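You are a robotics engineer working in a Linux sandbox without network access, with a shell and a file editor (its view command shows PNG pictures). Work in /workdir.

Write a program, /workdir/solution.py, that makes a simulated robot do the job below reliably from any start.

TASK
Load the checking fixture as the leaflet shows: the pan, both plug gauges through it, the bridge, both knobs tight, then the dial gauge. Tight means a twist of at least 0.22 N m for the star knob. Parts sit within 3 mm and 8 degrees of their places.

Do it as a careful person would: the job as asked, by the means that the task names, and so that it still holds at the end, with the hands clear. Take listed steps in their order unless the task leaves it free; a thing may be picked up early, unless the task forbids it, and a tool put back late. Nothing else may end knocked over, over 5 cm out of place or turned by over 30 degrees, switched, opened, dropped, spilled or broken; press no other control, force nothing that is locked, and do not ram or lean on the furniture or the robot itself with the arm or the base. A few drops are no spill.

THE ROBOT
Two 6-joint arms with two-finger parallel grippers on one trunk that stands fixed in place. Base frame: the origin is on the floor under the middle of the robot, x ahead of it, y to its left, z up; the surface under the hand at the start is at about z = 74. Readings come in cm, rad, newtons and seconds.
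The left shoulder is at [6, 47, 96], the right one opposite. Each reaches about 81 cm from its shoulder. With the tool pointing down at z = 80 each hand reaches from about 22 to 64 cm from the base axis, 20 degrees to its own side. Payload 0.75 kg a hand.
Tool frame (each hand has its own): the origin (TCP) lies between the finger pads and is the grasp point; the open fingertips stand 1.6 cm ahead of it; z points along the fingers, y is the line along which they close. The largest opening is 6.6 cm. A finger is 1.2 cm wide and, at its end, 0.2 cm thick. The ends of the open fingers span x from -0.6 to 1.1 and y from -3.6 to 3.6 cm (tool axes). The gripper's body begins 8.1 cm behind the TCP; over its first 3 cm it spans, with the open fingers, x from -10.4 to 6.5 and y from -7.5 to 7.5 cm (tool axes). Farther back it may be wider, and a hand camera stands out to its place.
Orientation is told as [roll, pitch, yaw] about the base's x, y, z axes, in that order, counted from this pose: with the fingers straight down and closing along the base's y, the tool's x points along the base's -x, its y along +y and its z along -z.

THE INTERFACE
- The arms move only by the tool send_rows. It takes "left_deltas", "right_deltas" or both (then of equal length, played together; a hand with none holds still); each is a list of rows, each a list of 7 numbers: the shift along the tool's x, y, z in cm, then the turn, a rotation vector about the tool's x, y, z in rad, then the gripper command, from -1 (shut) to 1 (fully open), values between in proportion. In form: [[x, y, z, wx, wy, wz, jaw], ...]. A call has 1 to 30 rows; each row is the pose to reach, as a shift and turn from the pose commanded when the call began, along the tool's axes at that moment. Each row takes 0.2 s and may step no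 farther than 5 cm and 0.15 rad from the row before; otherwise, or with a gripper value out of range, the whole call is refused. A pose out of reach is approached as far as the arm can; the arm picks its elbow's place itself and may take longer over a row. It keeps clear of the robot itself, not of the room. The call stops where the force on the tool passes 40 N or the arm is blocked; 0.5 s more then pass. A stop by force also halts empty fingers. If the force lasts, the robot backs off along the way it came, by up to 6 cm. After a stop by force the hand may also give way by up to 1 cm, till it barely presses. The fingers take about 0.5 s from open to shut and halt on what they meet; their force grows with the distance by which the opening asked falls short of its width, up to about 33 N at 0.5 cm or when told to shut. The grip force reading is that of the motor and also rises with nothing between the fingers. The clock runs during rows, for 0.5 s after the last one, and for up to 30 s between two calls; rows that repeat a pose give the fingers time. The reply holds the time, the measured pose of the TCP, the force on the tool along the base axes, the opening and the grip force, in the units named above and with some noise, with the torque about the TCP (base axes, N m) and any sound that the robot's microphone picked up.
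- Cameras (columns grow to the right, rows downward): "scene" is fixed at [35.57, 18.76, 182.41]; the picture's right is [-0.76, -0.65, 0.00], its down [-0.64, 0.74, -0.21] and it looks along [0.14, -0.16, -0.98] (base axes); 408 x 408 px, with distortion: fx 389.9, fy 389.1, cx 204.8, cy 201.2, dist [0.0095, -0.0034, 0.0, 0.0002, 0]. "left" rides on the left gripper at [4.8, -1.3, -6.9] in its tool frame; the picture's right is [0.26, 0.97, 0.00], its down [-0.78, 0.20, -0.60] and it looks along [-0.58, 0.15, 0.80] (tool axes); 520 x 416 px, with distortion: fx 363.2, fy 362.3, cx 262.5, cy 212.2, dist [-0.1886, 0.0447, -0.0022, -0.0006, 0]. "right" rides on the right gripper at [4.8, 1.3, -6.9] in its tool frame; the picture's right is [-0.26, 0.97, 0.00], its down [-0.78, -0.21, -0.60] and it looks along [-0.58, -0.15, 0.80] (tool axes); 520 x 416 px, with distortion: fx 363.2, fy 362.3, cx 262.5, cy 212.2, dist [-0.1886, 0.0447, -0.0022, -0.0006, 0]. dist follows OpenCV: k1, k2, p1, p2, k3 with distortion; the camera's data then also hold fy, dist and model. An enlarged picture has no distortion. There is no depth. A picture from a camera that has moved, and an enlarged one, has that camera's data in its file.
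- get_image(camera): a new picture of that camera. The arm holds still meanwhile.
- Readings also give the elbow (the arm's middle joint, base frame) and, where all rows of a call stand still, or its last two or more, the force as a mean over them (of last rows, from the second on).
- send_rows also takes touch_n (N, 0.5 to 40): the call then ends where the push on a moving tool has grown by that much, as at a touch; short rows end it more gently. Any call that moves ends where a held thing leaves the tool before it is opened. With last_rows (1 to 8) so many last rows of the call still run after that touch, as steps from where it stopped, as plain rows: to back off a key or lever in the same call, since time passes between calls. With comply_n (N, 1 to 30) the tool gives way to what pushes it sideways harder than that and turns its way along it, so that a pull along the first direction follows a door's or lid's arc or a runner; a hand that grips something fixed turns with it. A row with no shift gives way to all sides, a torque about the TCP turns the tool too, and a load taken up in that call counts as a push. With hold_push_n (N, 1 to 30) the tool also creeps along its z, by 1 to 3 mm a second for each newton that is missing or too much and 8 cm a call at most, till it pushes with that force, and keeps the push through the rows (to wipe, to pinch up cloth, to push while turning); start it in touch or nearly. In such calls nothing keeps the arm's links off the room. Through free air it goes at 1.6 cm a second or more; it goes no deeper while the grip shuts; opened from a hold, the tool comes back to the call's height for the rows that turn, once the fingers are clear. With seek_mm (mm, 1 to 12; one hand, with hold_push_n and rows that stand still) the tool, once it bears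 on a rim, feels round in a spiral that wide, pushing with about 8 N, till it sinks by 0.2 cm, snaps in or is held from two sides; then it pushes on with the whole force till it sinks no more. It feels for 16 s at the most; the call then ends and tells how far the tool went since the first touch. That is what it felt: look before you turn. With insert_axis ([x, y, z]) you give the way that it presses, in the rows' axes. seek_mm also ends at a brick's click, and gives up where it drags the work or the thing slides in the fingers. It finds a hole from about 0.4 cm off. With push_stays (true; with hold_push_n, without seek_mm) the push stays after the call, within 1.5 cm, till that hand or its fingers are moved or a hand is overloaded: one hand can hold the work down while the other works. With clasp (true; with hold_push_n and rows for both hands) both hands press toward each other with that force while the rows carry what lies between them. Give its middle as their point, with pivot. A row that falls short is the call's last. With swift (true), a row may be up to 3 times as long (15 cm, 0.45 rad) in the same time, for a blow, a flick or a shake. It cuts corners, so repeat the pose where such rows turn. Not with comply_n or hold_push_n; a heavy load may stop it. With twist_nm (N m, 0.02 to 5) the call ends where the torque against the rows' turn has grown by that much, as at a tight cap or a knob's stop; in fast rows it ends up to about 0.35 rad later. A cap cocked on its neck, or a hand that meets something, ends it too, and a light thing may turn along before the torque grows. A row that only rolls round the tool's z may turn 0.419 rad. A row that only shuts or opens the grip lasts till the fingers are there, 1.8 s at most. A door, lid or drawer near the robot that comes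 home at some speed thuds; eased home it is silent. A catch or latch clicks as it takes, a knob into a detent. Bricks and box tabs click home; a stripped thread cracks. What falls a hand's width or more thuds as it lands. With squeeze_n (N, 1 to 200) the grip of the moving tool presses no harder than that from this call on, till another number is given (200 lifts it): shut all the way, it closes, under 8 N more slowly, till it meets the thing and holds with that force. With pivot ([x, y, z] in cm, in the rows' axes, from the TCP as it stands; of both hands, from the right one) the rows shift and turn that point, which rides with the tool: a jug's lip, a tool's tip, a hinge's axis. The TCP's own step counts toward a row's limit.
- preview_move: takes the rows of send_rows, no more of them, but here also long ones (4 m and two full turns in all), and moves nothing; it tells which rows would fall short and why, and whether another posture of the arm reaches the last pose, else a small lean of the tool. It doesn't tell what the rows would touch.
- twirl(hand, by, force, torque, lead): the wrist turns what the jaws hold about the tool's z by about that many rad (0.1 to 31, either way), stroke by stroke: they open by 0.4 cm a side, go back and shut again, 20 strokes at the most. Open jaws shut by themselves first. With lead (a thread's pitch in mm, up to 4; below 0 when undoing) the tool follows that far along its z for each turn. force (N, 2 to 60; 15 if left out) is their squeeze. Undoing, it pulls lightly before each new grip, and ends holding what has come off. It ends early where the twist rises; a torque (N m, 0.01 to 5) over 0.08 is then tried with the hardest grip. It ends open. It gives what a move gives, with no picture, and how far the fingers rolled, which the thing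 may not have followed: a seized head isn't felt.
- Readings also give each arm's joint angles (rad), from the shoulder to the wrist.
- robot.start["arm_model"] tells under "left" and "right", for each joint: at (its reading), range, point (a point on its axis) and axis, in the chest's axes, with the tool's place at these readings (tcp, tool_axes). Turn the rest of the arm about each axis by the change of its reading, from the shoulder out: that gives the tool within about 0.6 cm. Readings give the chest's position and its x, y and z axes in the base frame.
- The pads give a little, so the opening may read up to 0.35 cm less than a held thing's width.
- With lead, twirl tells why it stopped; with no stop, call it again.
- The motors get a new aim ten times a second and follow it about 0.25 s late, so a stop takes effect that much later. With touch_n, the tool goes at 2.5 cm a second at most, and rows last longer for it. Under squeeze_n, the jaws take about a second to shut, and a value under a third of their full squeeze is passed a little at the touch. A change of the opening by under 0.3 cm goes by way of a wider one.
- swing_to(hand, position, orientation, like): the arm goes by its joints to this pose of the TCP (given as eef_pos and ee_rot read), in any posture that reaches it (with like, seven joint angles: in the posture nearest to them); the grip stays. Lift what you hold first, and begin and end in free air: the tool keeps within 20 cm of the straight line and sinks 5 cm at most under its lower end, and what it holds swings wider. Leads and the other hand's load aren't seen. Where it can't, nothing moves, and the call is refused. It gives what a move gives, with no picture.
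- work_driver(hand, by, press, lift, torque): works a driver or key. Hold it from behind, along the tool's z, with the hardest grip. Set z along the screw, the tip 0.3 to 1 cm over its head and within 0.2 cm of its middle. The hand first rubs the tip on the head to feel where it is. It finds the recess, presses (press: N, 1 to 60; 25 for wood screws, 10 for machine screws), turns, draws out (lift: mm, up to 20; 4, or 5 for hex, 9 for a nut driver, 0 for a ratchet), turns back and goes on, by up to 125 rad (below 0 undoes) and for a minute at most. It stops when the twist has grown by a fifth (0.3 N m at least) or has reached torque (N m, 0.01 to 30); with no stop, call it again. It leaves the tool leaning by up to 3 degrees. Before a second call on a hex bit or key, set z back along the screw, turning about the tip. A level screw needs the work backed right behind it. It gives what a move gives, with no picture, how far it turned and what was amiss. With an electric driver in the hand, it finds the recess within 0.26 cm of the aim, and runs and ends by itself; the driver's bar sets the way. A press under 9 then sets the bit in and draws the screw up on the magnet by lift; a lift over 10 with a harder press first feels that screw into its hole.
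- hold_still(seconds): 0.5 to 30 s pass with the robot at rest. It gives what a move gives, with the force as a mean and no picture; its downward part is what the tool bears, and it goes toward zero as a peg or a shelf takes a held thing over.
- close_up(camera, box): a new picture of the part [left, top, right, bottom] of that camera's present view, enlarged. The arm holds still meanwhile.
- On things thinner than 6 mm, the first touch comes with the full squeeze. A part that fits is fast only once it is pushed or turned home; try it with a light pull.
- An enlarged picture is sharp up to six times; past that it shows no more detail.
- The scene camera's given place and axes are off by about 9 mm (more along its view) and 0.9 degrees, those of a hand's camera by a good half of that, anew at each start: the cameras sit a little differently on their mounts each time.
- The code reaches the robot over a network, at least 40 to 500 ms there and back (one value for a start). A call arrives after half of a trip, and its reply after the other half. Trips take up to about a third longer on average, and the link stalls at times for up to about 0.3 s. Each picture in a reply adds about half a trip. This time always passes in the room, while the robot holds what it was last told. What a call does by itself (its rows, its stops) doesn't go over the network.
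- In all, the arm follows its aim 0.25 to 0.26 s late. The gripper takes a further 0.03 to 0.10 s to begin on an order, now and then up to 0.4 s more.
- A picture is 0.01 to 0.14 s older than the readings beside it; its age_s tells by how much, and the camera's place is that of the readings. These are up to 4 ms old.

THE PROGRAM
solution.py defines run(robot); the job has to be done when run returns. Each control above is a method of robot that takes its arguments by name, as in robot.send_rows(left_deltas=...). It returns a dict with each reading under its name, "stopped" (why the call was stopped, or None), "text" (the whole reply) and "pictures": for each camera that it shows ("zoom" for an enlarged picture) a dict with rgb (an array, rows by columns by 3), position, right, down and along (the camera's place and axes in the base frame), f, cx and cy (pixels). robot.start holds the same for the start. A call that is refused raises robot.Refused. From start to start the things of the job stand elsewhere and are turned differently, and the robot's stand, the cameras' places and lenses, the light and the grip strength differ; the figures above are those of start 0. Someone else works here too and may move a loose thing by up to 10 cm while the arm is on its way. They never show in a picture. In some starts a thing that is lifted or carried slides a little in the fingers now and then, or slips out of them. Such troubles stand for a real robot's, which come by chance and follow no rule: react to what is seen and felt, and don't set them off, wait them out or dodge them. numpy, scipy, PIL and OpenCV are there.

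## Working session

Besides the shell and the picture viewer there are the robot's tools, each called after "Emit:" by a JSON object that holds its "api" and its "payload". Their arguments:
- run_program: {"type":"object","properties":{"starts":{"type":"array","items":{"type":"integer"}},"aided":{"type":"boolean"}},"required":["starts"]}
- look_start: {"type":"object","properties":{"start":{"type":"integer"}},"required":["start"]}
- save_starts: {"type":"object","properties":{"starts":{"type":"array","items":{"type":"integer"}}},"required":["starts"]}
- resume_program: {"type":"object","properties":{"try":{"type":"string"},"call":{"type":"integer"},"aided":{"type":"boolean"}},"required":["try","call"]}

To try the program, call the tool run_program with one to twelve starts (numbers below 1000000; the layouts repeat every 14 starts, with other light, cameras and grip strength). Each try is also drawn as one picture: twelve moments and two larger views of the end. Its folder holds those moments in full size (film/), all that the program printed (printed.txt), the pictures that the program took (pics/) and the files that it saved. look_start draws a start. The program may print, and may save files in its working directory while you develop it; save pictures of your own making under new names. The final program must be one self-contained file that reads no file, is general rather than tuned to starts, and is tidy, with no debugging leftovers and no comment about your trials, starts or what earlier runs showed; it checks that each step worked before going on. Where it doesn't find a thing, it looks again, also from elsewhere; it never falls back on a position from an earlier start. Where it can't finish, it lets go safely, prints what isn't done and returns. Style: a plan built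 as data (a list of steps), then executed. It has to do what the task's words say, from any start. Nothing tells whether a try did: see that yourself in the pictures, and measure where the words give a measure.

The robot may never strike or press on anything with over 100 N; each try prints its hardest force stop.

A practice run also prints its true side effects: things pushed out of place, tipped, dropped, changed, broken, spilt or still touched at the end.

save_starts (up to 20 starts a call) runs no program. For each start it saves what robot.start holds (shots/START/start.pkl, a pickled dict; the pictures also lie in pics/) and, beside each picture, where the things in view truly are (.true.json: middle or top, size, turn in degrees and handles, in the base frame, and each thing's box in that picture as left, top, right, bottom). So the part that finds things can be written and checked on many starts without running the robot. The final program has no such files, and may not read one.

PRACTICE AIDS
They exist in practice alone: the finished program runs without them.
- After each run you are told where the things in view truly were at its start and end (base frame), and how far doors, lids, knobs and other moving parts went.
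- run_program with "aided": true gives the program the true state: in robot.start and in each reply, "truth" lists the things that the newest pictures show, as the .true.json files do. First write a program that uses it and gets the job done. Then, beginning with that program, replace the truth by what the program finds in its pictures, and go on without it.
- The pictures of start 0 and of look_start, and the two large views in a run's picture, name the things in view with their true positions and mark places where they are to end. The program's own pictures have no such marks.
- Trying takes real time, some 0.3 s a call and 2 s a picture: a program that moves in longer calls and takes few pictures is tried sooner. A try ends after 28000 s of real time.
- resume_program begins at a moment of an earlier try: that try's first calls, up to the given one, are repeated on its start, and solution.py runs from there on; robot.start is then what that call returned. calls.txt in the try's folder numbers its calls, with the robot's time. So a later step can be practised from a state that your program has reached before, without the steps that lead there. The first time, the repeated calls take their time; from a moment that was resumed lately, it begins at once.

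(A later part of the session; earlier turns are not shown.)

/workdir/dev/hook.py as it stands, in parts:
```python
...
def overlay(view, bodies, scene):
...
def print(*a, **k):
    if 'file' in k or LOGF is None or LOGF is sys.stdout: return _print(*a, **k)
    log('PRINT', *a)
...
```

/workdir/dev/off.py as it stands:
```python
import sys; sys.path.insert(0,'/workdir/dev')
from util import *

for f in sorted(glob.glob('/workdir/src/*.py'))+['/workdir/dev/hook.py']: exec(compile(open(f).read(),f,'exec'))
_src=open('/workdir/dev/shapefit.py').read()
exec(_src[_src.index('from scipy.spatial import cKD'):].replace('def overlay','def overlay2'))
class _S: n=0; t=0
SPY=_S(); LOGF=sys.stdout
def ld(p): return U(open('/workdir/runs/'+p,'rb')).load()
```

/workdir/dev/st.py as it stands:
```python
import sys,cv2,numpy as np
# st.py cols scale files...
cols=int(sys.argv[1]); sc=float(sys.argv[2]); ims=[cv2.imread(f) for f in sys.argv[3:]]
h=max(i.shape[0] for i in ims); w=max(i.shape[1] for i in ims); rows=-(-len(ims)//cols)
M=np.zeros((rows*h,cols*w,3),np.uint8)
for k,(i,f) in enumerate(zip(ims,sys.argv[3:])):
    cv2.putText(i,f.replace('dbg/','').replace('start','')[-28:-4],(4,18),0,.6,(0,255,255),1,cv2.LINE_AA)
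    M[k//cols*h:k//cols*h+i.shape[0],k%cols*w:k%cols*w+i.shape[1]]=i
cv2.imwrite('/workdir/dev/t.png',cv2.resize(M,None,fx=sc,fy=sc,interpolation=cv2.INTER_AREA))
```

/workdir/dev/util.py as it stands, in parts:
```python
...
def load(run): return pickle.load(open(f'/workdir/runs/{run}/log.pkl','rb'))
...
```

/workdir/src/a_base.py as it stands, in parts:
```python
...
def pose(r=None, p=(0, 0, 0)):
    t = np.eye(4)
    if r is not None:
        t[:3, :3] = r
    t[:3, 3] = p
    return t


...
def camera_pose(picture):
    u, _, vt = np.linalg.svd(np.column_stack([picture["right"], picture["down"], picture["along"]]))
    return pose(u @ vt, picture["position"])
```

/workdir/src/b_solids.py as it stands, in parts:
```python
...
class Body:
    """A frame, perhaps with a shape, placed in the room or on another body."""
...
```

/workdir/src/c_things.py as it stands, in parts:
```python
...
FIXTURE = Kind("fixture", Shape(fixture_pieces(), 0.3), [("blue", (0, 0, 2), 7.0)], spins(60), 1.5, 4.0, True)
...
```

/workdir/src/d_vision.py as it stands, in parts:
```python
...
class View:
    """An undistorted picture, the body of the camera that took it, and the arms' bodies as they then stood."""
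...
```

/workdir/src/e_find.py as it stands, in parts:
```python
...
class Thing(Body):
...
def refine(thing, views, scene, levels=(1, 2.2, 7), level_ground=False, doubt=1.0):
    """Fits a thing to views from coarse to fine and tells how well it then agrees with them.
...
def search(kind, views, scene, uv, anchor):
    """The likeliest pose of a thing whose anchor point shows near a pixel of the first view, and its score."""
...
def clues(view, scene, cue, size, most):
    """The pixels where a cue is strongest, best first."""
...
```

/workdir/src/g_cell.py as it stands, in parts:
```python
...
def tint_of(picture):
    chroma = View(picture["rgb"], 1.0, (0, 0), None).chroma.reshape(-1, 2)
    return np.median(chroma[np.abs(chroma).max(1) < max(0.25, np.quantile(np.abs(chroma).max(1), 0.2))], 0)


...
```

```bash
cd /workdir && grep -h -E "turned|way_left|look_over" runs/015_*/log.txt | sed 's/np.float64//g; s/\([0-9]\.[0-9][0-9]\)[0-9]*/\1/g' | cut -c1-250
```

```text
[565 901s] turned (0.0, True)  128:12 127:17 128:9 127:12 127:11 128:15 128:11 128:10 128:8 128:17 128:16 128:8 128:3 129:14 128:14 128:12 128:17 128:20 40:2
[572 912s] way_left left knob 0.05 reckoned -2.88e-15
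[743 1177s] turned ((-0.09), True)  289:8 289:3 289:6 290:3 290:5 289:6 128:6 128:5 128:4 128:8 35:-26T 13:-17T
[752 1189s] way_left right knob -0.07 reckoned -2.88e-15
[781 1253s] turned ((-0.05), True)  127:28(w2.99) 52:-11T 11:-9T
[790 1267s] way_left left knob 0.01 reckoned -2.88e-15
[536 1076s] turned (0.0, True)  299:2 300:5 299:5 299:4 299:7 300:2 215:6
[543 1087s] way_left left knob 0.04 reckoned -2.88e-15
[711 1394s] turned ((-0.08), True)  299:6 299:0 299:2 299:2 299:2 299:6 128:5 128:2 128:6 73:-14T 10:-24T
[720 1406s] way_left right knob -0.04 reckoned -2.88e-15
[741 1454s] turned ((-0.04), True)  100:-22T 21:-19T
[750 1466s] way_left left knob 0.00 reckoned -2.88e-15
[512 936s] turned (0.0, True)  139:29 139:15 139:13 139:17 138:25 138:28 138:21 138:31 138:14 138:27 138:13 138:22 138:29 138:25 138:23 139:15 113:14
[519 949s] way_left left knob -0.00 reckoned -2.88e-15
[645 1172s] turned ((-0.09), True)  300:2 299:2 300:4 299:10 300:10 299:3 128:2 128:3 128:7 91:-29T 4:-23T
[654 1185s] way_left right knob -0.04 reckoned -2.88e-15
[677 1238s] turned ((-0.04), True)  104:-20T 44:-16T
[686 1252s] way_left left knob -0.04 reckoned -2.88e-15
[623 1121s] turned (0.0, True)  127:9 128:2 128:13 128:11 128:4 127:19 128:16 128:15 128:4 129:18 127:12 128:17 128:9 128:16 127:12 129:16 128:16 128:10 41:3
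[630 1134s] way_left left knob -0.03 reckoned -2.88e-15
[753 1334s] turned ((-0.08), True)  299:4 300:-0 299:1 299:3 299:1 300:4 128:6 128:-0 128:3 71:-15T 4:-27T
[762 1346s] way_left right knob -0.03 reckoned -2.88e-15
[785 1397s] turned ((-0.04), True)  113:-23T 35:-13T
[794 1410s] way_left left knob -0.02 reckoned -2.88e-15
[431 675s] turned (0.0, True)  289:6 289:4 289:-1 289:4 290:2 289:4 275:2
[438 684s] way_left left knob 0.00 reckoned -2.88e-15
[566 906s] turned ((-0.08), False)  299:9 299:8 299:6 299:7 299:7 299:3 128:4 128:5 128:5 74:-25T
[575 917s] way_left right knob -0.05 reckoned -2.88e-15
[596 946s] turned ((-0.00), True)  16:-31T 4:-32T
[605 957s] way_left right knob -0.04 reckoned -2.88e-15
[629 1007s] turned ((-0.04), True)  101:-29T 24:-24T
[638 1019s] way_left left knob 0.04 reckoned -2.88e-15
[732 1157s] look_over {'pan': 0.52, 'round plug': 0.58, 'square plug': 0.64, 'bridge': 0.26, 'left knob': 0.59, 'right knob': 0.56, 'dial': 0.59}
[434 855s] turned (0.0, True)  299:5 299:3 299:6 300:8 299:8 300:3 215:3
[441 867s] way_left left knob 0.01 reckoned -2.88e-15
[615 1226s] turned ((-0.07), False)  300:7 300:4 300:4 300:4 299:1 299:6 128:8 128:4 128:7 56:-22T
[624 1240s] way_left right knob -0.08 reckoned -2.88e-15
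[642 1271s] turned ((-0.00), False)  4:-21T
[651 1285s] way_left right knob -0.12 reckoned -2.88e-15
[680 1329s] turned ((-0.00), False)  4:-25T 0:-3X(w0.0)
[689 1343s] way_left right knob -0.15 reckoned -2.88e-15
[707 1374s] turned ((-0.00), False)  6:-21T
[716 1388s] way_left right knob -0.10 reckoned -2.88e-15
[730 1413s] turned ((-0.00), True)  4:-38T 6:-25T
[739 1427s] way_left right knob -0.09 reckoned -2.88e-15
[760 1478s] turned ((-0.02), False)  82:-14T
[769 1492s] way_left left knob 0.00 reckoned -2.88e-15
[783 1518s] turned ((-0.00), True)  10:-24T 10:-16T
[792 1533s] way_left left knob 0.02 reckoned -2.88e-15
[871 1666s] look_over {'pan': 0.52, 'round plug': 0.58, 'square plug': 0.63, 'bridge': 0.32, 'left knob': 0.31, 'right knob': 0.36, 'dial': 0.64}
[515 897s] turned (0.0, True)  299:7 299:5 299:7 299:9 300:10 300:5 215:10
[522 908s] way_left left knob 0.08 reckoned -2.88e-15
[678 1181s] turned ((-0.08), False)  299:5 300:6 299:2 299:7 299:6 300:2 128:8 128:8 128:6 68:-18T
[687 1193s] way_left right knob -0.08 reckoned -2.88e-15
[706 1222s] turned ((-0.00), True)  4:-37T 3:-36T
[715 1234s] way_left right knob -0.04 reckoned -2.88e-15
[733 1280s] turned ((-0.03), True)  83:-19T 28:-22T
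[742 1293s] way_left left knob -0.02 reckoned -2.88e-15
[523 837s] turned ((0.0), True)  299:7 299:11 39:2T(w2.97) 128:2 58:-0X(w0.0) 95:-4X(w0.0) 299:6 44:-1X(w0.0) 299:8 298:1X(w0.0) 154:4
[532 853s] way_left left knob 0.07 reckoned -2.88e-15
[782 1328s] turned ((-0.09), True)  131:24 131:29 130:26 130:32 130:26 132:7 131:26 131:32 131:15 119:1T 130:14 131:14 131:27 131:25 132:25 131:23 131:12 131:17 131:30 131:25 131:20 131:26 110:-12T 8:-10T
[791 1344s] way_left right knob -0.07 reckoned -2.88e-15
[814 1395s] turned ((-0.03), True)  41:-1T 69:-24T
[823 1407s] way_left left knob 0.04 reckoned -2.88e-15
[584 1015s] turned (0.0, True)  145:16 144:24 145:28 144:27 145:23 145:27 145:21 145:15 145:26 145:22 145:23 145:19 145:21 144:19 144:27 145:23 121:14
[591 1027s] way_left left knob 0.01 reckoned -2.88e-15
[732 1265s] turned ((-0.18), True)  299:-5 299:2 299:0 299:1 299:3 299:6 128:5 128:6 128:4 128:8 128:-2 113:-34T 4:-35T
[741 1277s] way_left right knob -0.03 reckoned -2.88e-15
[764 1327s] turned ((-0.03), True)  110:-17T 12:-25T
[773 1341s] way_left left knob -0.01 reckoned -2.88e-15
[850 1445s] look_over {'pan': 0.53, 'round plug': 0.6, 'square plug': 0.21, 'bridge': 0.16, 'left knob': 0.22, 'right knob': 0.32, 'dial': 0.61}
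```

```bash
cd /workdir && cat > dev/cl.sh <<'E'
#!/bin/bash
# cl.sh RUN from to
awk -v a=$2 -v b=$3 '/^[0-9]/{n=$1} n>=a && n<=b' /workdir/runs/$1/calls_dev.txt | grep -v "^     P" | sed 's/send_rows //; s/, 0.0, /, /; s/, / /g; s/  */ /g' | cut -c1-${W:-170}
E
chmod +x dev/cl.sh; dev/cl.sh 015_start34 548 566; echo; dev/cl.sh 015_start36 627 642; grep -E "settle" runs/015_start34/log.txt | awk '{n=substr($1,2)+0} n>530 && n<600'
```

```text
548 879.8 right n2 p[51.93 -11.5 83.65] F[-7.2 -4.8 -2.1] T[0.16 -0.1 -0.02] w5.61 g0.0 q[0.653 0.923 0.841 0.017 1.323 -0.417]
549 881.8 right n7 p[51.98 -11.5 83.66] F[-2.8 -2.2 -1.6] T[0.12 -0.21 -0.01] w5.61 g0.0 q[0.653 0.922 0.841 0.016 1.319 -2.648]
550 882.7 right n2 p[51.96 -11.49 83.66] F[-1.1 0.3 3.0] T[-0.08 0.14 -0.04] w5.61 g0.1 q[0.653 0.923 0.841 0.017 1.319 -2.672]
 urged [ 0. 0.14 0. -0.07 0.04 -1.42] went [ 0.01 0.01 -0.01 0.05 0.01 -1.41] lag [ 0.05 0.1 0.61 -0.15 -0.1 0.14]
551 883.7 right n2 p[51.95 -11.51 83.53] F[-7.3 -6.4 1.2] T[0.04 0.01 -0.02] w5.61 g0.0 q[0.651 0.925 0.841 0.017 1.319 -2.672]
 urged [ 0. 0.18 0. -0.14 0.01 0. ] went [-0.03 0.13 -0. 0.02 0.01 -0.01] lag [ 0.02 0.18 0.61 -0.1 -0.07 0.12]
552 884.5 right n1 p[51.92 -11.42 83.54] F[1.3 0.7 -1.3] T[-0.03 -0.06 -0.02] w5.61 g0.1 q[0.651 0.925 0.841 0.023 1.319 -2.672]
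553 886.2 right n2 p[51.98 -11.56 83.52] F[12.2 8.9 3.1] T[-0.38 0.19 0.0] w3.3 g27.8 q[0.651 0.923 0.845 0.019 1.318 -2.674]
554 892.5 right n29 p[51.94 -11.51 83.55] F[2.4 1.7 1.7] T[-0.24 0.39 -0.24] w3.21 g25.3 q[0.651 0.923 0.843 0.019 1.319 -1.379]
555 893.4 right n1 p[51.9 -11.51 83.58] F[-10.2 -7.9 -17.3] T[-0.03 0.19 -0.19] w3.21 g25.0 q[0.651 0.923 0.843 0.023 1.321 -1.388]
556 894.5 right n2 p[52.1 -11.36 83.89] F[-2.2 -1.8 -4.1] T[0.08 -0.12 -0.02] w5.61 g0.1 q[0.651 0.923 0.833 0.023 1.321 -1.403]
557 896.1 right n5 p[52.15 -11.29 83.94] F[7.8 6.4 -2.1] T[0.01 -0.08 -0.01] w5.61 g0.0 q[0.651 0.922 0.836 0.024 1.316 -2.642]
558 897.1 right n2 p[52.04 -11.4 83.98] F[-5.2 -3.1 -0.6] T[0.13 -0.25 -0.01] w5.61 g0.1 q[0.651 0.922 0.834 0.023 1.325 -2.691]
 urged [ 0. 0.29 0. -0.28 0.67 -1.86] went [-0.01 -0. -0.09 -0.05 0.54 -2.78] lag [ 0.04 -0.06 0.52 0.08 -0.27 -0.84]
559 898.0 right n2 p[52.04 -11.39 84.0] F[-2.3 -2.3 -0.6] T[0.0 -0.12 0.01] w5.61 g0.2 q[0.651 0.922 0.834 0.023 1.325 -2.698]
 urged [ 0. 0.43 0. -0.21 0.15 0.91] went [ 0.01 -0.01 -0.01 -0. 0. -0.43] lag [ 0.05 -0.21 0.61 -0.06 -0.22 -1.21]
560 899.0 right n2 p[52.05 -11.38 84.01] F[-7.1 -4.8 0.2] T[-0.06 -0.09 0.03] w5.61 g0.1 q[0.651 0.922 0.833 0.023 1.325 -2.7]
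 urged [ 0. 0.56 0. -0.24 0.08 1.35] went [-0. 0.01 -0.05 0.01 0.01 -0.09] lag [ 0.04 -0.31 0.57 -0.02 -0.15 -1.31]
561 900.1 right n2 p[52.07 -11.38 84.03] F[-1.6 -1.0 0.6] T[-0.17 0.12 0.02] w5.61 g0.0 q[0.651 0.922 0.833 0.023 1.325 -2.7]
 urged [ 0. 0.69 0. -0.23 0.04 1.43] went [-0.01 -0.01 -0.01 -0. -0. -0. ] lag [ 0.03 -0.46 0.6 -0.03 -0.12 -1.3 ]
562 901.1 right n2 p[52.08 -11.36 84.02] F[0.1 0.3 0.9] T[-0.19 0.15 -0.02] w5.61 g0.1 q[0.651 0.922 0.833 0.024 1.325 -2.7]
 urged [ 0. 0.83 0. -0.2 -0.02 1.41] went [-0.01 0.01 -0.02 0.05 -0.04 -0.01] lag [ 0.04 -0.58 0.6 -0.01 -0.1 -1.29]
563 902.1 right n2 p[52.2 -11.3 84.16] F[-8.2 -5.6 -0.1] T[0.12 -0.07 -0.06] w5.61 g0.1 q[0.651 0.922 0.827 0.023 1.323 -2.7]
 urged [ 0. 0.94 0. -0.24 -0.04 1.4 ] went [-0. 0.02 -0.29 -0.06 -0.07 -0. ] lag [ 0.04 -0.69 0.33 0.04 -0.08 -1.23]
564 903.0 right n1 p[52.35 -11.12 84.44] F[12.3 9.2 -2.0] T[-0.12 0.23 -0.01] w5.61 g0.0 q[0.651 0.922 0.819 0.026 1.325 -2.719]
565 904.4 right n2 p[52.52 -11.28 84.82] F[10.7 7.7 -0.7] T[-0.24 0.13 0.0] w0.0 g22.1 q[0.648 0.915 0.82 0.024 1.323 -2.721]
566 905.6 right n2 p[52.5 -11.17 84.88] F[9.6 6.6 -0.3] T[-0.14 0.23 0.05] w5.55 g0.1 q[0.648 0.913 0.82 0.026 1.321 -2.721]

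627 1250.6 right n2 p[51.92 -11.35 83.59] F[3.9 2.9 1.5] T[-0.2 0.13 -0.04] w5.57 g0.2 q[0.654 0.972 0.747 0.017 1.405 -2.648]
 urged [ 0. 0.18 0. 0.53 -0.27 -0.29] went [ 0.01 0.38 -0.16 0.69 -0.47 -0.03] lag [ 0.02 0.72 0.28 -0.1 -0.1 0.24]
628 1251.7 right n1 p[51.97 -11.32 83.66] F[-8.7 -6.1 -1.0] T[0.1 -0.1 0.01] w5.57 g0.1 q[0.654 0.972 0.745 0.017 1.405 -2.648]
629 1253.2 right n2 p[52.04 -11.4 83.68] F[-4.2 -4.2 0.4] T[0.07 -0.03 0.04] w3.22 g23.2 q[0.653 0.972 0.744 0.016 1.407 -2.646]
630 1254.6 right n29 p[52.11 -11.42 83.69] F[9.5 7.1 3.6] T[-0.2 0.12 -0.21] w3.22 g23.4 q[0.653 0.972 0.742 0.014 1.405 -2.571]
631 1255.7 right n1 p[52.11 -11.41 83.71] F[13.2 10.3 -2.4] T[-0.29 0.26 -0.03] w3.22 g22.3 q[0.651 0.972 0.744 0.017 1.405 -2.583]
632 1257.2 right n2 p[52.24 -11.32 84.16] F[0.3 -3.0] T[0.05 -0.18 -0.01] w5.6 g0.1 q[0.651 0.963 0.0 0.744 0.016 1.403 -2.588]
633 1258.5 right n2 p[52.19 -11.27 84.22] F[0.3 1.2 -2.9] T[0.06 -0.13 -0.01] w5.6 g0.1 q[0.651 0.963 0.744 0.021 1.403 -2.651]
634 1259.8 right n2 p[52.01 -11.26 84.22] F[8.6 6.1 0.4] T[-0.04 -0.03 -0.01] w5.6 g0.1 q[0.651 0.963 0.742 0.026 1.41 -2.67]
 urged [ 0. 0.37 0. 0.07 0.77 -0.32] went [ 0.02 0.03 -0.07 0.29 0.42 -1.11] lag [ 0.03 0.18 0.37 0.02 -0.25 -0.81]
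635 1261.0 right n2 p[52.0 -11.27 84.22] F[5.9 5.2 0.4] T[-0.06 0.01 -0.03] w5.6 g0.0 q[0.651 0.963 0.744 0.026 1.41 -2.672]
 urged [ 0. 0.5 0. -0.26 0.33 0.81] went [-0. -0.04 0.08 0. -0.02 -0.12] lag [ 0.01 -0.02 0.52 0.32 -0.25 -1. ]
636 1262.3 right n2 p[52.0 -11.31 84.15] F[6.1 4.3 1.1] T[-0.09 0.14 0.03] w5.6 g0.1 q[0.651 0.963 0.745 0.026 1.408 -2.672]
 urged [ 0. 0.62 0. -0.26 0.2 0.93] went [-0.02 0.02 0.1 -0.02 -0.08 0.01] lag [-0.01 -0.08 0.53 0.3 -0.18 -0.98]
637 1263.7 right n2 p[51.96 -11.33 84.06] F[-2.7 -2.2 0.1] T[0.0 -0.02] w5.6 g0.1 q[0.651 0.963 0.0 0.75 0.026 1.405 -2.672]
 urged [ 0. 0.66 0. -0.18 0.12 0.88] went [ 0.01 -0.04 0.27 0. -0.18 0. ] lag [ 0.02 -0.19 0.7 0.24 -0.2 -0.95]
638 1264.9 right n2 p[51.99 -11.32 84.09] F[0.8 1.5 0.5] T[-0.06 0.09 -0.01] w5.6 g0.0 q[0.651 0.963 0.749 0.026 1.407 -2.672]
 urged [ 0. 0.64 0. -0.2 0.01 0.89] went [-0.01 0.01 -0.09 -0. 0.07 -0. ] lag [ 0. -0.11 0.35 0.09 0.16 -0.94]
639 1266.2 right n2 p[52.05 -11.27 84.17] F[-8.9 -6.6 -1.4] T[0.04 -0.02 -0.02] w5.6 g0.0 q[0.651 0.963 0.745 0.026 1.405 -2.672]
 urged [ 0. 0.79 0. -0.17 -0.05 0.88] went [ 0. 0.02 -0.18 0. -0.06 -0.01] lag [ 0.02 -0.25 0.26 0.07 0.08 -0.94]
640 1267.3 right n1 p[52.2 -11.15 84.67] F[0.6 0.4 -2.7] T[0.01 -0.1 0.02] w5.6 g0.0 q[0.651 0.962 0.73 0.026 1.415 -2.686]
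641 1269.0 right n2 p[52.31 -11.17 84.94] F[8.4 6.3 -0.3] T[-0.16 0.13 0.03] w0.0 g11.6 q[0.649 0.958 0.731 0.028 1.414 -2.684]
642 1270.7 right n2 p[52.12 -10.89 84.83] F[10.9 8.7 -0.3] T[0.0 0.07 -0.03] w5.54 g0.1 q[0.653 0.951 0.745 0.033 1.398 -2.691]
[531 843s] settle 1 [-0.41  0.21  2.04]
[537 856s] settle 0 [-0.16  0.07  2.07]
[543 870s] settle 0 [-0.51  1.03  1.15]
[551 884s] settle 2 [-0.07  0.29  1.04]
[563 902s] settle 6 [2.54 2.6  7.4 ]
[579 927s] settle 2 [-1.17 -1.22 -0.22]
[591 940s] settle 6 [0.39 1.13 2.63]
```

```bash
cd /workdir && for x in "34 566 571" "34 596 600" "34 438 438" "34 431 433" "36 730 734" "38 733 737" "21 711 715" "2 743 747" "36 459 464"; do set -- $x; echo "-- $x"; dev/cl.sh 015_start$1 $2 $3; done
```

```text
-- 34 566 571
566 905.6 right n2 p[52.5 -11.17 84.88] F[9.6 6.6 -0.3] T[-0.14 0.23 0.05] w5.55 g0.1 q[0.648 0.913 0.82 0.026 1.321 -2.721]
567 907.8 right n8 p[52.64 -11.02 90.31] F[0.4 0.7 -4.8] T[0.18 -0.19 0.0] w5.55 g0.0 q[0.648 0.824 0.812 0.026 1.36 -2.742]
 moved [ 0. -3.96 0. -0.02 1.91 0.21] miss [ 0.03 -1.15 -0.5 0.02 0.26 -1.42] lag [ 0.07 1.91 0.13 -0.04 0.07 -1.23]
568 909.4 right n5 p[52.91 -10.66 97.29] F[1.8 1.6 -3.4] T[0.01 -0.18 0.01] w6.54 g0.0 q[0.648 0.717 0.792 0.033 1.37 -2.761]
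 moved [ 0. -5.84 0. 0. 0. 0. ] miss [-0.02 -0.3 -1.15 0.42 0.58 -1.09] lag [ 0.03 2.12 -0.51 0.16 0.61 -1.24]
569 910.2 swing_to right n0 p[52.95 -10.64 97.42] F[-9.5 -7.6 -3.7] T[0.05 -0.14 -0.03] w6.54 g0.0 q[0.648 0.717 0.787 0.033 1.372 -2.763]
570 911.9 right n6 p[52.84 -13.67 92.59] F[3.8 2.9 -0.7] T[0.14 -0.12 -0.01] w6.54 g0.2 q[0.609 0.716 0.939 0.026 1.316 -2.587]
 moved [-2.05 -0.5 9.16 -0.58 -3.42 9.96] miss [-0.15 0.38 -0.48 0.19 0.2 0.11] lag [ 0.09 2.53 -0.25 0.14 0.25 -0.25]
571 912.7 right n1 p[52.86 -13.65 92.64] F[-8.5 -5.3 -2.4] T[0.08 -0.23 -0.03] w6.54 g0.0 q[0.609 0.716 0.937 0.026 1.316 -2.585]
-- 34 596 600
596 945.8 right n2 p[52.15 -11.37 84.04] F[2.7 0.8 -2.4] T[0.04 -0.07 0.0] w5.58 g0.0 q[0.668 0.96 0.757 -0.033 1.393 -2.648]
597 947.9 right n8 p[52.2 -11.24 89.07] F[4.2 3.5 -3.0] T[0.11 -0.18 0.0] w5.58 g0.0 q[0.668 0.874 0.752 -0.03 1.433 -2.674]
 moved [ 0. -3.96 0. 0. 2.07 -0.03] miss [ 0.01 -0.9 -0.26 0.18 0.2 -1.49] lag [-0.03 1.71 0.16 -0. -0.13 -1.49]
598 949.5 right n5 p[52.57 -10.87 95.58] F[4.3 3.0 -2.1] T[0.09 -0.17 0.01] w6.6 g0.0 q[0.668 0.77 0.74 -0.028 1.438 -2.695]
 moved [ 0. -5.89 0. 0. 0. 0. ] miss [ 0.01 -0.09 -0.69 0.12 0.29 -1.17] lag [-0.03 1.88 -0.26 0.17 0.11 -1.4 ]
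599 950.3 swing_to right n0 p[52.58 -10.94 95.51] F[7.7 6.4 3.5] T[-0.13 0.23 -0.01] w6.6 g0.1 q[0.668 0.77 0.744 -0.03 1.436 -2.695]
600 951.9 right n5 p[52.67 -13.73 91.9] F[15.2 10.2 1.0] T[-0.2 0.16 0.0] w6.6 g0.0 q[0.611 0.724 0.941 0.026 1.319 -2.602]
 moved [-3.24 -3.51 11.62 3.03 -7.1 6.09] miss [-0.09 0.94 -0.3 0.17 0.39 -0.76] lag [-0.01 2.78 0.08 0.13 0.2 -0.68]
-- 34 438 438
-- 34 431 433
431 675.4 left n2 p[52.56 9.79 83.48] F[-6.8 5.1 -1.3] T[0.02 0.1 0.01] w5.61 g0.2 q[0.693 1.054 0.59 -0.054 1.464 -2.272]
432 677.5 left n8 p[52.73 9.61 87.68] F[8.8 -6.7 -1.2] T[-0.04 0.05 -0.03] w5.61 g0.1 q[0.693 0.991 0.576 -0.056 1.499 -2.267]
 moved [ 0. -3.85 0. 0.01 2.07 0.06] miss [ 0.05 0.21 -0.8 -0.08 -0.05 0.23] lag [ 0.04 3.36 -0.47 -0.16 0.42 -0.07]
433 679.6 left n7 p[50.8 10.71 98.53] F[11.4 -11.0 2.9] T[-0.05 0.06 -0.01] w6.6 g0.1 q[0.803 0.682 0.843 -0.363 1.426 -2.313]
 moved [ 6.36 -17.78 16.74 -17.77 -4.79 -2.51] miss [-0.08 0.12 -1.45 0.16 0.58 -0.14] lag [-0.13 3.19 -1.15 0.23 0.8 -0.32]
-- 36 730 734
730 1413.1 right n2 p[51.89 -11.48 83.85] F[13.4 10.5 -1.4] T[-0.11 0.24 -0.06] w5.6 g0.1 q[0.658 0.963 0.756 0.003 1.407 -2.592]
731 1415.5 right n8 p[51.91 -11.43 88.33] F[0.5 0.3 -3.8] T[0.13 -0.18 0.02] w5.6 g0.1 q[0.658 0.892 0.742 0.003 1.454 -2.609]
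 moved [ 0. -3.98 0. 0. 2.13 -0.07] miss [ 0.01 -0.08 -0.76 0.03 0.6 -0.91] lag [-0.01 2.11 -0.38 -0.03 0.44 -0.88]
732 1417.4 right n5 p[52.44 -11.04 95.16] F[6.9 5.5 -1.4] T[0.12 -0.05 -0.01] w6.61 g0.1 q[0.658 0.782 0.73 0.003 1.457 -2.623]
 moved [ 0. -5.95 0. 0. 0. 0. ] miss [-0.01 -0.36 -0.7 -0.02 0.15 -0.81] lag [-0.03 1.69 -0.31 0.27 0.18 -1.23]
733 1418.6 swing_to right n0 p[52.49 -11.1 95.18] F[-5.2 -4.3 -1.3] T[0.08 -0.05 0.06] w6.61 g0.1 q[0.658 0.782 0.731 -0.002 1.456 -2.616]
734 1420.5 right n5 p[52.5 -13.4 91.9] F[12.5 9.1 1.0] T[-0.15 0.17 0.0] w6.61 g0.0 q[0.599 0.719 0.955 0.08 1.304 -2.601]
 moved [-3.53 -4.65 12.66 5.07 -9.14 0.46] miss [ 0.13 1.08 0.18 -0.37 0.4 0.42] lag [ 0.26 2.76 0.17 -0.41 0.14 0.11]
-- 38 733 737
733 1280.5 left n2 p[51.93 9.76 84.07] F[1.6 -1.5 -4.4] T[-0.17 -0.15 -0.02] w5.63 g0.0 q[0.667 0.944 0.785 0.047 1.325 2.155]
734 1282.8 left n8 p[52.1 9.8 89.58] F[3.7 -2.4 -3.2] T[-0.17 -0.16 -0.01] w5.63 g0.0 q[0.667 0.853 0.782 0.04 1.367 2.176]
 moved [ 0. -3.94 0. -0.01 2.11 0.02] miss [-0.01 -1.36 -0.22 -0.38 0.28 1.17] lag [-0.01 1.77 -0.18 -0.02 0.23 0.88]
735 1284.6 left n5 p[52.34 9.71 96.29] F[-2.3 1.0 -5.5] T[-0.09 -0.2 -0.03] w6.6 g0.0 q[0.665 0.74 0.78 0.037 1.372 2.197]
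 moved [ 0. -5.82 0. 0. 0. 0. ] miss [-0.03 -0.64 -0.07 -0.17 0.32 1.2 ] lag [-0.03 1.85 -0.02 -0.25 0.36 1.25]
736 1285.5 swing_to left n0 p[52.32 9.74 95.82] F[7.7 -7.4 3.6] T[0.11 0.13 0.01] w6.6 g0.0 q[0.665 0.74 0.796 0.037 1.361 2.197]
737 1287.5 left n6 p[51.33 10.81 92.84] F[9.4 -6.7 -0.8] T[-0.01 -0.13 0.05] w6.6 g0.1 q[0.586 0.707 0.972 0.267 1.267 2.032]
 moved [-4.72 -2.72 9.58 13.21 -5.29 -9.91] miss [ 0.22 0.79 0.5 -0.02 -0.08 0.46] lag [ 0.23 2.7 0.23 -0.24 -0.17 0.29]
-- 21 711 715
711 1393.7 right n2 p[52.49 -11.86 84.14] F[7.5 6.1 -3.1] T[0.06 -0.01 -0.03] w5.6 g0.0 q[0.649 0.972 0.728 -0.003 1.422 -2.536]
712 1396.0 right n8 p[52.47 -11.8 89.41] F[-0.8 -0.5 -5.5] T[0.09 -0.2 -0.01] w5.6 g0.0 q[0.648 0.878 0.735 0.002 1.456 -2.559]
 moved [ 0. -3.94 0. 0.01 2.03 -0.03] miss [-0.05 -1.48 0.4 0.3 -0.06 -1.23] lag [-0.07 1.8 0.28 0.22 0.05 -1.16]
713 1397.6 right n5 p[52.82 -11.57 96.64] F[12.4 10.2 2.2] T[-0.06 -0.01 -0.02] w6.59 g0.0 q[0.646 0.752 0.74 0.003 1.45 -2.573]
 moved [ 0. -5.87 0. 0. 0. 0. ] miss [-0.05 -1.34 0.27 0.06 -0.36 -0.82] lag [-0.07 1.3 0.15 0.18 -0.17 -1.16]
714 1398.5 swing_to right n0 p[52.85 -11.7 96.39] F[9.8 6.5 3.6] T[-0.05 0.18 0.04] w6.59 g0.0 q[0.646 0.75 0.75 0.0 1.443 -2.573]
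715 1400.1 right n5 p[53.86 -14.23 92.73] F[13.5 9.1 1.9] T[-0.16 0.17 -0.02] w6.59 g0.1 q[0.581 0.749 0.873 0.054 1.356 -2.628]
 moved [-3.66 -0.54 6.91 3.52 -4.49 -3.55] miss [ 0. 0.43 0.12 -0.38 -0.5 0.38] lag [ 0.11 2.48 0.11 -0.23 -0.17 -0.1 ]
-- 2 743 747
743 1177.4 right n2 p[52.39 -16.56 84.44] F[-2.8 -2.0 -3.9] T[0.15 -0.18 -0.02] w5.61 g0.1 q[0.571 0.853 0.948 0.028 1.353 -2.342]
744 1179.6 right n8 p[52.51 -16.7 89.74] F[-1.7 -1.3 -4.0] T[0.03 -0.19 -0.06] w5.61 g0.1 q[0.571 0.761 0.941 0.021 1.401 -2.351]
 moved [ 0. -4.14 0. -0.01 2.12 -0.09] miss [-0.05 -1.14 -0.39 -0.39 0.64 -0.41] lag [-0.05 1.84 -0.1 -0.06 0.61 -0.42]
745 1181.1 right n5 p[52.85 -16.42 97.03] F[12.0 6.5 1.8] T[-0.04 0.19 0.0] w6.6 g0.0 q[0.571 0.632 0.939 0.024 1.4 -2.351]
 moved [ 0. -6.22 0. 0. 0. 0. ] miss [-0. -1.17 -0.15 0.16 -0.09 -0.01] lag [-0.01 1.16 0.15 0.15 0.13 -0.41]
746 1181.9 swing_to right n0 p[52.93 -16.36 97.03] F[6.8 3.5 4.0] T[-0.07 0.21 0.02] w6.6 g0.1 q[0.571 0.632 0.939 0.024 1.393 -2.346]
747 1183.7 right n6 p[50.5 -16.63 93.12] F[11.2 8.0 1.2] T[-0.13 0.18 -0.02] w6.6 g0.1 q[0.684 0.586 1.164 -0.244 1.267 -2.086]
 moved [ 6.5 -3.54 12.44 -15.55 -7.29 14.55] miss [0.06 0.9 0.42 0.18 0.03 0.32] lag [-0.07 2.57 0.05 0.2 -0.03 -0.14]
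-- 36 459 464
459 908.1 right n8 p[62.17 -21.46 81.28] F[-3.6 -2.7 0.1] T[0.05 -0.01 -0.01] w0.0 g16.4 q[0.428 1.009 0.766 -0.003 1.178 0.145]
 moved [ 0. -4.42 0. 0.06 3.91 -0.15] miss [ 0.01 0.03 -0.51 0.66 0.27 -0.15] lag [0. 0. 0. 0. 0. 0.]
460 909.2 right n1 p[62.2 -21.3 81.65] F[17.3 7.1 -1.0] T[-0.13 0.14 0.0] w0.0 g16.3 q[0.428 1.002 0.768 0.003 1.175 0.145]
```

```bash
cd /workdir && grep -E "settle|stroke" runs/015_start42/log.txt | awk '{n=substr($1,2)+0} n>400 && n<530' | tr '\n' ' '; echo; dev/cl.sh 015_start42 419 449 | grep -v urged; grep calibrated runs/015_start42/log.txt | cut -c1-200
```

```text
[403 660s] settle 1 [-0.81  0.17 -0.53] [410 673s] settle 1 [-1.47  0.01 -2.71] [422 692s] settle 6 [ -1.57   1.2  -11.21] [434 706s] settle 6 [0.64 1.5  2.78] [446 728s] settle 6 [1.54 0.84 6.96] [458 742s] settle 6 [ 0.35 -1.26  7.46] [470 757s] settle 6 [ 1.3  -0.46  6.62] [482 776s] settle 6 [ 1.4  -1.54  7.87] [494 790s] settle 6 [ 0.68 -1.8   5.67] [506 810s] settle 6 [ 0.7  -2.04  6.16] [518 830s] settle 6 [1.56 0.42 5.75] 
419 688.9 left n2 p[56.66 14.46 82.85] F[16.1 -10.2 -1.8] T[0.04 0.19 -0.01] w5.61 g0.1 q[0.571 0.948 0.827 0.002 1.216 2.662]
420 689.9 left n2 p[56.66 14.46 82.89] F[16.0 -10.5 -1.0] T[0.05 0.13 0.04] w5.61 g0.0 q[0.571 0.946 0.827 0.002 1.216 2.656]
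421 691.0 left n2 p[56.7 14.48 82.94] F[14.9 -10.8 -2.1] T[0.06 0.21 0.01] w5.61 g0.0 q[0.571 0.946 0.829 -0.002 1.216 2.663]
422 692.1 left n2 p[56.7 14.49 82.95] F[15.3 -8.7 -1.2] T[0.07 0.18 0.0] w5.61 g0.1 q[0.571 0.944 0.829 -0.002 1.215 2.663]
423 693.0 left n1 p[56.59 14.55 82.8] F[5.5 -3.7 0.8] T[-0.04 0.01 -0.01] w5.61 g0.1 q[0.571 0.944 0.834 -0.002 1.211 2.663]
424 694.5 left n2 p[56.64 14.84 82.8] F[9.6 -5.4 4.0] T[0.11 0.28 -0.04] w3.01 g33.8 q[0.567 0.942 0.84 -0.003 1.216 2.66]
425 695.9 left n15 p[56.95 14.6 82.83] F[14.2 -9.8 1.4] T[0.38 0.76 0.0] w2.97 g32.7 q[0.564 0.942 0.84 0.007 1.196 1.981]
426 696.8 left n1 p[56.9 14.61 82.88] F[-7.2 3.6 -18.5] T[-0.11 0.26 0.06] w2.94 g33.6 q[0.565 0.942 0.838 0.007 1.199 1.99]
427 698.1 left n2 p[57.03 14.81 82.96] F[8.5 -6.2 -2.8] T[0.08 0.05 0.0] w5.54 g0.0 q[0.56 0.941 0.836 0.005 1.203 1.977]
428 699.4 left n3 p[57.06 14.89 83.0] F[15.2 -9.1 -1.7] T[0.06 0.2 -0.01] w5.54 g0.1 q[0.56 0.941 0.836 0.0 1.204 2.667]
429 700.5 left n2 p[56.96 14.59 84.34] F[5.0 -3.2 -2.3] T[-0.08 -0.09 0.05] w5.54 g0.1 q[0.56 0.918 0.836 0.021 1.213 2.639]
430 701.6 left n2 p[56.82 14.56 84.35] F[0.7 -0.3 -0.7] T[-0.08 -0.07 0.03] w5.54 g0.1 q[0.559 0.918 0.838 0.031 1.218 2.635]
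431 702.6 left n2 p[56.82 14.57 84.35] F[2.3 -1.0 0.4] T[-0.07 0.02 0.0] w5.54 g0.0 q[0.559 0.918 0.838 0.03 1.218 2.635]
432 703.7 left n2 p[56.83 14.58 84.35] F[-2.4 1.1 -0.5] T[-0.05 0.02 0.02] w5.54 g0.1 q[0.559 0.918 0.838 0.03 1.218 2.634]
433 704.8 left n2 p[56.84 14.59 84.36] F[-1.3 0.6 0.5] T[0.04 0.12 0.02] w5.54 g0.1 q[0.559 0.918 0.838 0.03 1.218 2.634]
434 705.9 left n2 p[56.93 14.56 84.34] F[7.7 -4.4 2.0] T[0.11 0.23 0.01] w5.54 g0.0 q[0.559 0.918 0.838 0.03 1.215 2.634]
435 706.8 left n1 p[56.8 14.79 84.35] F[8.3 -5.4 -3.2] T[0.02 0.07 -0.01] w5.54 g0.0 q[0.557 0.916 0.838 0.024 1.225 2.634]
436 708.6 left n2 p[56.71 14.62 84.46] F[11.7 -8.0 0.3] T[-0.15 0.56 -0.1] w3.22 g33.0 q[0.56 0.915 0.838 0.028 1.225 2.637]
437 716.9 left n29 p[56.86 14.5 84.76] F[-1.5 -1.5 -11.2] T[-0.06 -0.13 0.03] w3.2 g31.8 q[0.559 0.909 0.841 0.031 1.216 0.4]
438 717.7 left n1 p[56.87 14.49 84.77] F[13.7 -9.8 -7.4] T[0.01 0.15 0.02] w3.2 g32.1 q[0.56 0.909 0.84 0.028 1.218 0.398]
439 719.0 left n2 p[56.77 14.73 84.76] F[1.7 -2.0 -4.0] T[-0.11 -0.21 0.0] w5.59 g0.1 q[0.559 0.909 0.84 0.026 1.229 0.401]
440 721.2 left n7 p[56.96 14.73 85.0] F[7.6 -4.6 -2.6] T[-0.02 -0.08 -0.01] w5.59 g0.1 q[0.557 0.904 0.843 0.024 1.218 2.658]
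441 722.3 left n2 p[56.75 14.59 85.1] F[-9.7 5.7 -0.8] T[0.07 0.04 -0.02] w5.59 g0.0 q[0.557 0.902 0.84 0.037 1.227 2.634]
442 723.4 left n2 p[56.86 14.55 85.09] F[-2.7 1.2 0.6] T[0.17 0.16 -0.03] w5.59 g0.2 q[0.557 0.904 0.84 0.037 1.222 2.634]
443 724.5 left n2 p[56.98 14.5 85.1] F[3.8 -2.4 1.9] T[0.18 0.17 0.01] w5.59 g0.1 q[0.557 0.904 0.84 0.037 1.215 2.632]
444 725.6 left n2 p[57.05 14.46 85.07] F[3.6 -2.8 1.9] T[0.21 0.2 -0.01] w5.59 g0.2 q[0.557 0.904 0.84 0.037 1.211 2.632]
445 726.6 left n2 p[57.02 14.5 84.87] F[3.8 -2.7 2.6] T[0.15 0.18 0.01] w5.59 g0.0 q[0.557 0.904 0.845 0.037 1.204 2.632]
446 727.7 left n2 p[56.99 14.52 84.72] F[-3.6 0.8 1.3] T[0.14 0.13 -0.01] w5.59 g0.0 q[0.557 0.908 0.846 0.037 1.204 2.632]
447 728.6 left n1 p[56.97 14.73 84.77] F[9.9 -6.4 -2.5] T[0.12 0.13 0.02] w5.59 g0.0 q[0.553 0.908 0.845 0.033 1.215 2.63]
448 729.9 left n2 p[56.77 14.44 84.9] F[7.2 -7.1 0.7] T[0.03 0.13 -0.02] w3.2 g33.1 q[0.559 0.904 0.846 0.038 1.215 2.628]
449 731.8 left n15 p[56.88 14.62 85.5] F[6.8 -2.8 1.6] T[0.11 0.03 0.01] w0.0 g19.2 q[0.555 0.894 0.846 0.037 1.218 1.62]
[49 82s] calibrated left base [ 1.05 -0.46  0.05] [0.02 0.04 0.24] off [-0.03 -0.05  0.12  0.66  1.2  -0.09] mount [ 0.24 -0.49 -0.48] [-0.28 -0.17 -0.02] chi [3.0, 3.0, 2.0, 1.0, -1.0, 6.0, -1.0, 1.0
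[73 143s] calibrated right base [ 0.94 -0.52  0.  ] [-0.06 -0.05  0.01] off [-0.01  0.21 -0.18 -0.23  1.32  0.6 ] mount [-0.19 -0.23 -0.22] [ 0.54 -0.1  -0.42] chi [1.0, 0.0, 5.0, 3.0, -1.0, 2.0, -1.0
```

```bash
cd /workdir && ls runs/015_start29/pics | head -30; ls runs/015_start40/dbg runs/015_start33/dbg | grep -i fail; grep -n "round" runs/015_start40/log.txt | head -12 | cut -c1-200; grep -n "round" runs/015_start33/log.txt | grep -v route | head -12 | cut -c1-200; cd dev; python3 st.py 2 1 $(ls ../runs/015_start29/pics/*zoom.png | head -2) 
```

```text
000_left.json
000_left.png
000_right.json
000_right.png
000_scene.json
000_scene.png
007_zoom.json
007_zoom.png
008_zoom.json
008_zoom.png
009_zoom.json
009_zoom.png
010_zoom.json
010_zoom.png
011_zoom.json
011_zoom.png
012_zoom.json
012_zoom.png
014_zoom.json
014_zoom.png
015_zoom.json
015_zoom.png
016_zoom.json
016_zoom.png
017_zoom.json
017_zoom.png
018_zoom.json
018_zoom.png
020_zoom.json
020_zoom.png
0085_FAILinspect.jpg
0093_FAILinspect.jpg
0099_FAILinspect.jpg
0073_FAILinspect.jpg
0082_FAILinspect.jpg
0094_FAILinspect.jpg
0103_FAILinspect.jpg
0113_FAILinspect.jpg
0122_FAILinspect.jpg
0130_FAILinspect.jpg
0140_FAILinspect.jpg
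7:[14 13s] find round plug gauge round  [48.32  4.64 79.54] tilt 162.7
19:[66 145s] route round  12.5 r@s19(48,4) lean30 a130 o1.8 c4.9 > r@51(33,-4) lean40 a130 o1.8 c2.4 > r@51(34,-5) lean30 a60 o1.8 c0.7 > r@1(30,-0) lean60 a60 o1.8 c0.5 > l@1(29,0) lean20 a20 o1.8 c0
26:[66 145s] route round  7.1 r@s20(49,4) lean61 a100 o1.8 c2.9 > r@51(33,-4) lean10 a100 o1.8 c0.8 > r@51(34,-5) lean30 a60 o1.8 c0.7 > r@0(48,5) lean60 a60 o1.8 c1.0
27:[66 145s] route round  7.1 r@s20(49,4) lean61 a100 o1.8 c2.9 > r@51(33,-4) lean10 a100 o1.8 c0.8 > r@51(34,-5) lean30 a60 o1.8 c0.7 > r@0(48,5) lean60 a60 o1.8 c1.0
28:[73 193s] fail inspect round  [48.41  4.01 78.49] tilt 148.0 0.06760001905942015
29:[73 193s] PRINT Trying again: the round plug gauge isn't where it was
30:[76 193s] find round plug gauge round  [48.31  4.64 79.54] tilt 163.0
32:[76 193s] route round  12.5 r@s19(48,4) lean30 a130 o1.8 c5.0 > r@51(33,-4) lean40 a130 o1.8 c2.4 > r@51(34,-5) lean30 a60 o1.8 c0.7 > r@1(30,-0) lean60 a60 o1.8 c0.5 > l@1(29,0) lean20 a20 o1.8 c0
39:[76 193s] route round  7.1 r@s20(49,4) lean61 a100 o1.8 c2.8 > r@51(33,-4) lean10 a100 o1.8 c0.8 > r@51(34,-5) lean30 a60 o1.8 c0.7 > r@0(48,5) lean60 a60 o1.8 c1.0
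40:[76 193s] route round  7.1 r@s20(49,4) lean61 a100 o1.8 c2.8 > r@51(33,-4) lean10 a100 o1.8 c0.8 > r@51(34,-5) lean30 a60 o1.8 c0.7 > r@0(48,5) lean60 a60 o1.8 c1.0
41:[82 237s] fail inspect round  [48.24  4.73 79.32] tilt 159.3 0.06476223729010924
42:[82 237s] PRINT Trying again: the round plug gauge isn't where it was
7:[14 12s] find round plug gauge round  [48.04 -0.06 79.54] tilt 163.2
28:[85 193s] fail inspect round  [48.26 -0.72 77.88] tilt 22.2 0.09891477673376003
29:[85 193s] PRINT Trying again: the round plug gauge isn't where it was
30:[87 193s] find round plug gauge round  [47.83 -0.3  79.54] tilt 162.9
41:[93 238s] fail inspect round  [47.39 -1.6  79.24] tilt 34.5 0.02915659193983587
42:[93 238s] PRINT Trying again: the round plug gauge isn't where it was
43:[95 238s] find round plug gauge round  [48.1  -0.12 79.54] tilt 160.7
54:[99 275s] fail inspect round  [48.08  0.04 79.16] tilt 159.5 0.07097391684180276
55:[99 275s] PRINT Trying again: the round plug gauge isn't where it was
56:[101 275s] find round plug gauge round  [ 61.72 -31.44  75.81] tilt 49.2
100:[174 406s] STEP put the round plug gauge through the pan
102:[182 425s] inspect right round  [ 61.88 -31.95  74.81] tilt 90.3 moved [ 0.16 -0.51 -1.  ] low -0.09 score 0.67
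```

View /workdir/dev/t.png

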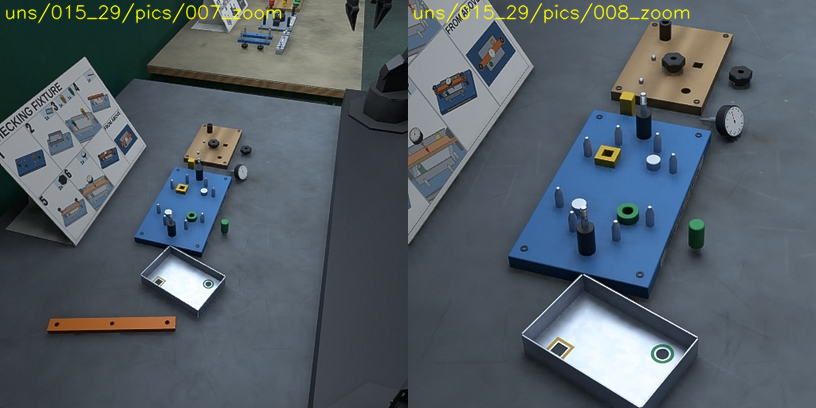

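```bash
cd /workdir && dev/cl.sh 015_start42 403 418 | grep -v urged; cat > dev/t7.py <<'E'
from off import *
import json
def pic(run,n):
    p=json.load(open(f'/workdir/runs/{run}/pics/{n}.json')); p['rgb']=cv2.imread(f'/workdir/runs/{run}/pics/{n}.png')[:,:,::-1].copy(); return p
s=pic('015_start29','000_scene'); print({k:v for k,v in s.items() if k!='rgb'}); tint=tint_of(s); print(tint)
p=pic('015_start29','008_zoom')
v=View(p['rgb'],p['f'],(p['cx']-.5,p['cy']-.5),Body(None,camera_pose(s)),tint)
uv=clues(v,[], 'blue',7.0,3); print(uv)
sc,t=search(FIXTURE,[v],[],v.size/2,(0,0,2)); print(sc,t)
a=Thing(FIXTURE,t); b=Thing(FIXTURE,pose(p=(52,-1,74))); im0=overlay(v,[b],[]); print(refine(b,[v],[],level_ground=True),b.pose)
cv2.imwrite('t.png',np.hstack([overlay(v,[a],[]),im0,overlay(v,[b],[])])[:,:,::-1])
E
cd dev; OMP_NUM_THREADS=1 python3 t7.py
```

```text
403 659.9 left n2 p[56.77 14.39 84.23] F[-1.1 0.6 2.2] T[0.09 0.03 0.03] w5.61 g0.0 q[0.574 0.946 0.782 -0.007 1.267 2.665]
404 660.8 left n1 p[56.76 14.39 84.22] F[0.1 -0.2 0.2] T[-0.08 -0.03 0.01] w5.61 g0.1 q[0.574 0.946 0.784 -0.007 1.267 2.665]
405 662.5 left n2 p[56.82 14.44 84.22] F[4.3 -2.5 1.7] T[0.21 0.15 0.02] w3.24 g33.0 q[0.571 0.946 0.784 -0.005 1.265 2.665]
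406 666.2 left n15 p[56.8 14.37 84.15] F[6.3 -3.0 0.4] T[-0.17 0.15 0.04] w3.22 g32.5 q[0.572 0.946 0.785 -0.007 1.262 -2.557]
407 667.1 left n1 p[56.8 14.37 84.15] F[7.1 -5.1 0.2] T[-0.04 0.21 -0.01] w3.22 g31.8 q[0.572 0.946 0.785 -0.007 1.262 -2.555]
408 668.4 left n2 p[56.79 14.38 84.14] F[5.1 -3.7 0.3] T[-0.06 -0.06 0.04] w5.61 g0.1 q[0.572 0.946 0.787 -0.009 1.262 -2.555]
409 671.9 left n14 p[56.61 14.43 83.91] F[-3.0 2.7 -2.8] T[-0.08 -0.12 0.0] w5.61 g0.1 q[0.572 0.946 0.796 -0.005 1.26 2.658]
410 673.0 left n2 p[56.7 14.37 83.91] F[4.0 -2.3 0.7] T[0.18 0.2 -0.05] w5.61 g0.1 q[0.572 0.946 0.794 -0.003 1.255 2.663]
411 673.8 left n1 p[56.6 14.43 83.57] F[11.0 -6.7 -0.5] T[0.14 0.16 -0.02] w5.61 g0.0 q[0.572 0.946 0.805 -0.003 1.248 2.665]
412 675.1 left n2 p[56.71 14.58 83.66] F[-6.3 4.2 -0.3] T[0.05 -0.39 0.06] w3.2 g32.6 q[0.569 0.946 0.801 -0.002 1.251 2.66]
413 680.0 left n15 p[56.71 14.33 83.12] F[21.9 -12.2 -1.4] T[-0.5 0.36 0.02] w3.01 g32.8 q[0.571 0.955 0.805 0.003 1.234 -2.559]
414 680.9 left n1 p[56.73 14.33 83.1] F[13.2 -8.6 2.9] T[0.0 0.26 0.03] w3.01 g33.4 q[0.571 0.955 0.806 0.003 1.232 -2.564]
415 682.1 left n2 p[56.67 14.4 83.0] F[9.2 -5.7 1.3] T[0.0 0.12 -0.03] w5.61 g0.0 q[0.571 0.955 0.81 0.002 1.232 -2.555]
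416 685.6 left n14 p[56.54 14.4 82.92] F[-2.0 2.1 -1.2] T[-0.06 -0.18 -0.03] w5.61 g0.0 q[0.571 0.953 0.813 0.007 1.234 2.66]
417 686.7 left n2 p[56.55 14.43 82.82] F[1.4 -0.7 -3.2] T[-0.15 -0.15 -0.01] w5.61 g0.0 q[0.571 0.953 0.817 0.007 1.23 2.66]
418 687.8 left n2 p[56.62 14.43 82.8] F[13.1 -8.0 -2.0] T[-0.03 0.08 0.02] w5.61 g0.2 q[0.571 0.949 0.826 0.003 1.216 2.655]
{'position': [25.57, 68.04, 143.28], 'right': [-0.9574, -0.2889, 0.0], 'down': [-0.1955, 0.6479, -0.7362], 'along': [0.2127, -0.7048, -0.6768], 'f': 408.2, 'cx': 204.8, 'cy': 201.2, 'fy': 407.4, 'dist': [0.0095, -0.0034, 0.0, 0.0002, 0], 'model': 'radial', 'age_s': 0.099}
[-0.09  0.09]
[[199 199]]
0.27402617913910166 [[ 1.   -0.01  0.   50.33]
 [ 0.01  1.   -0.    0.72]
 [-0.    0.    1.   74.  ]
 [ 0.    0.    0.    1.  ]]
0.10680641790566979 [[ 1.   -0.    0.   51.28]
 [ 0.    1.   -0.   -1.33]
 [-0.    0.    1.   74.  ]
 [ 0.    0.    0.    1.  ]]
```

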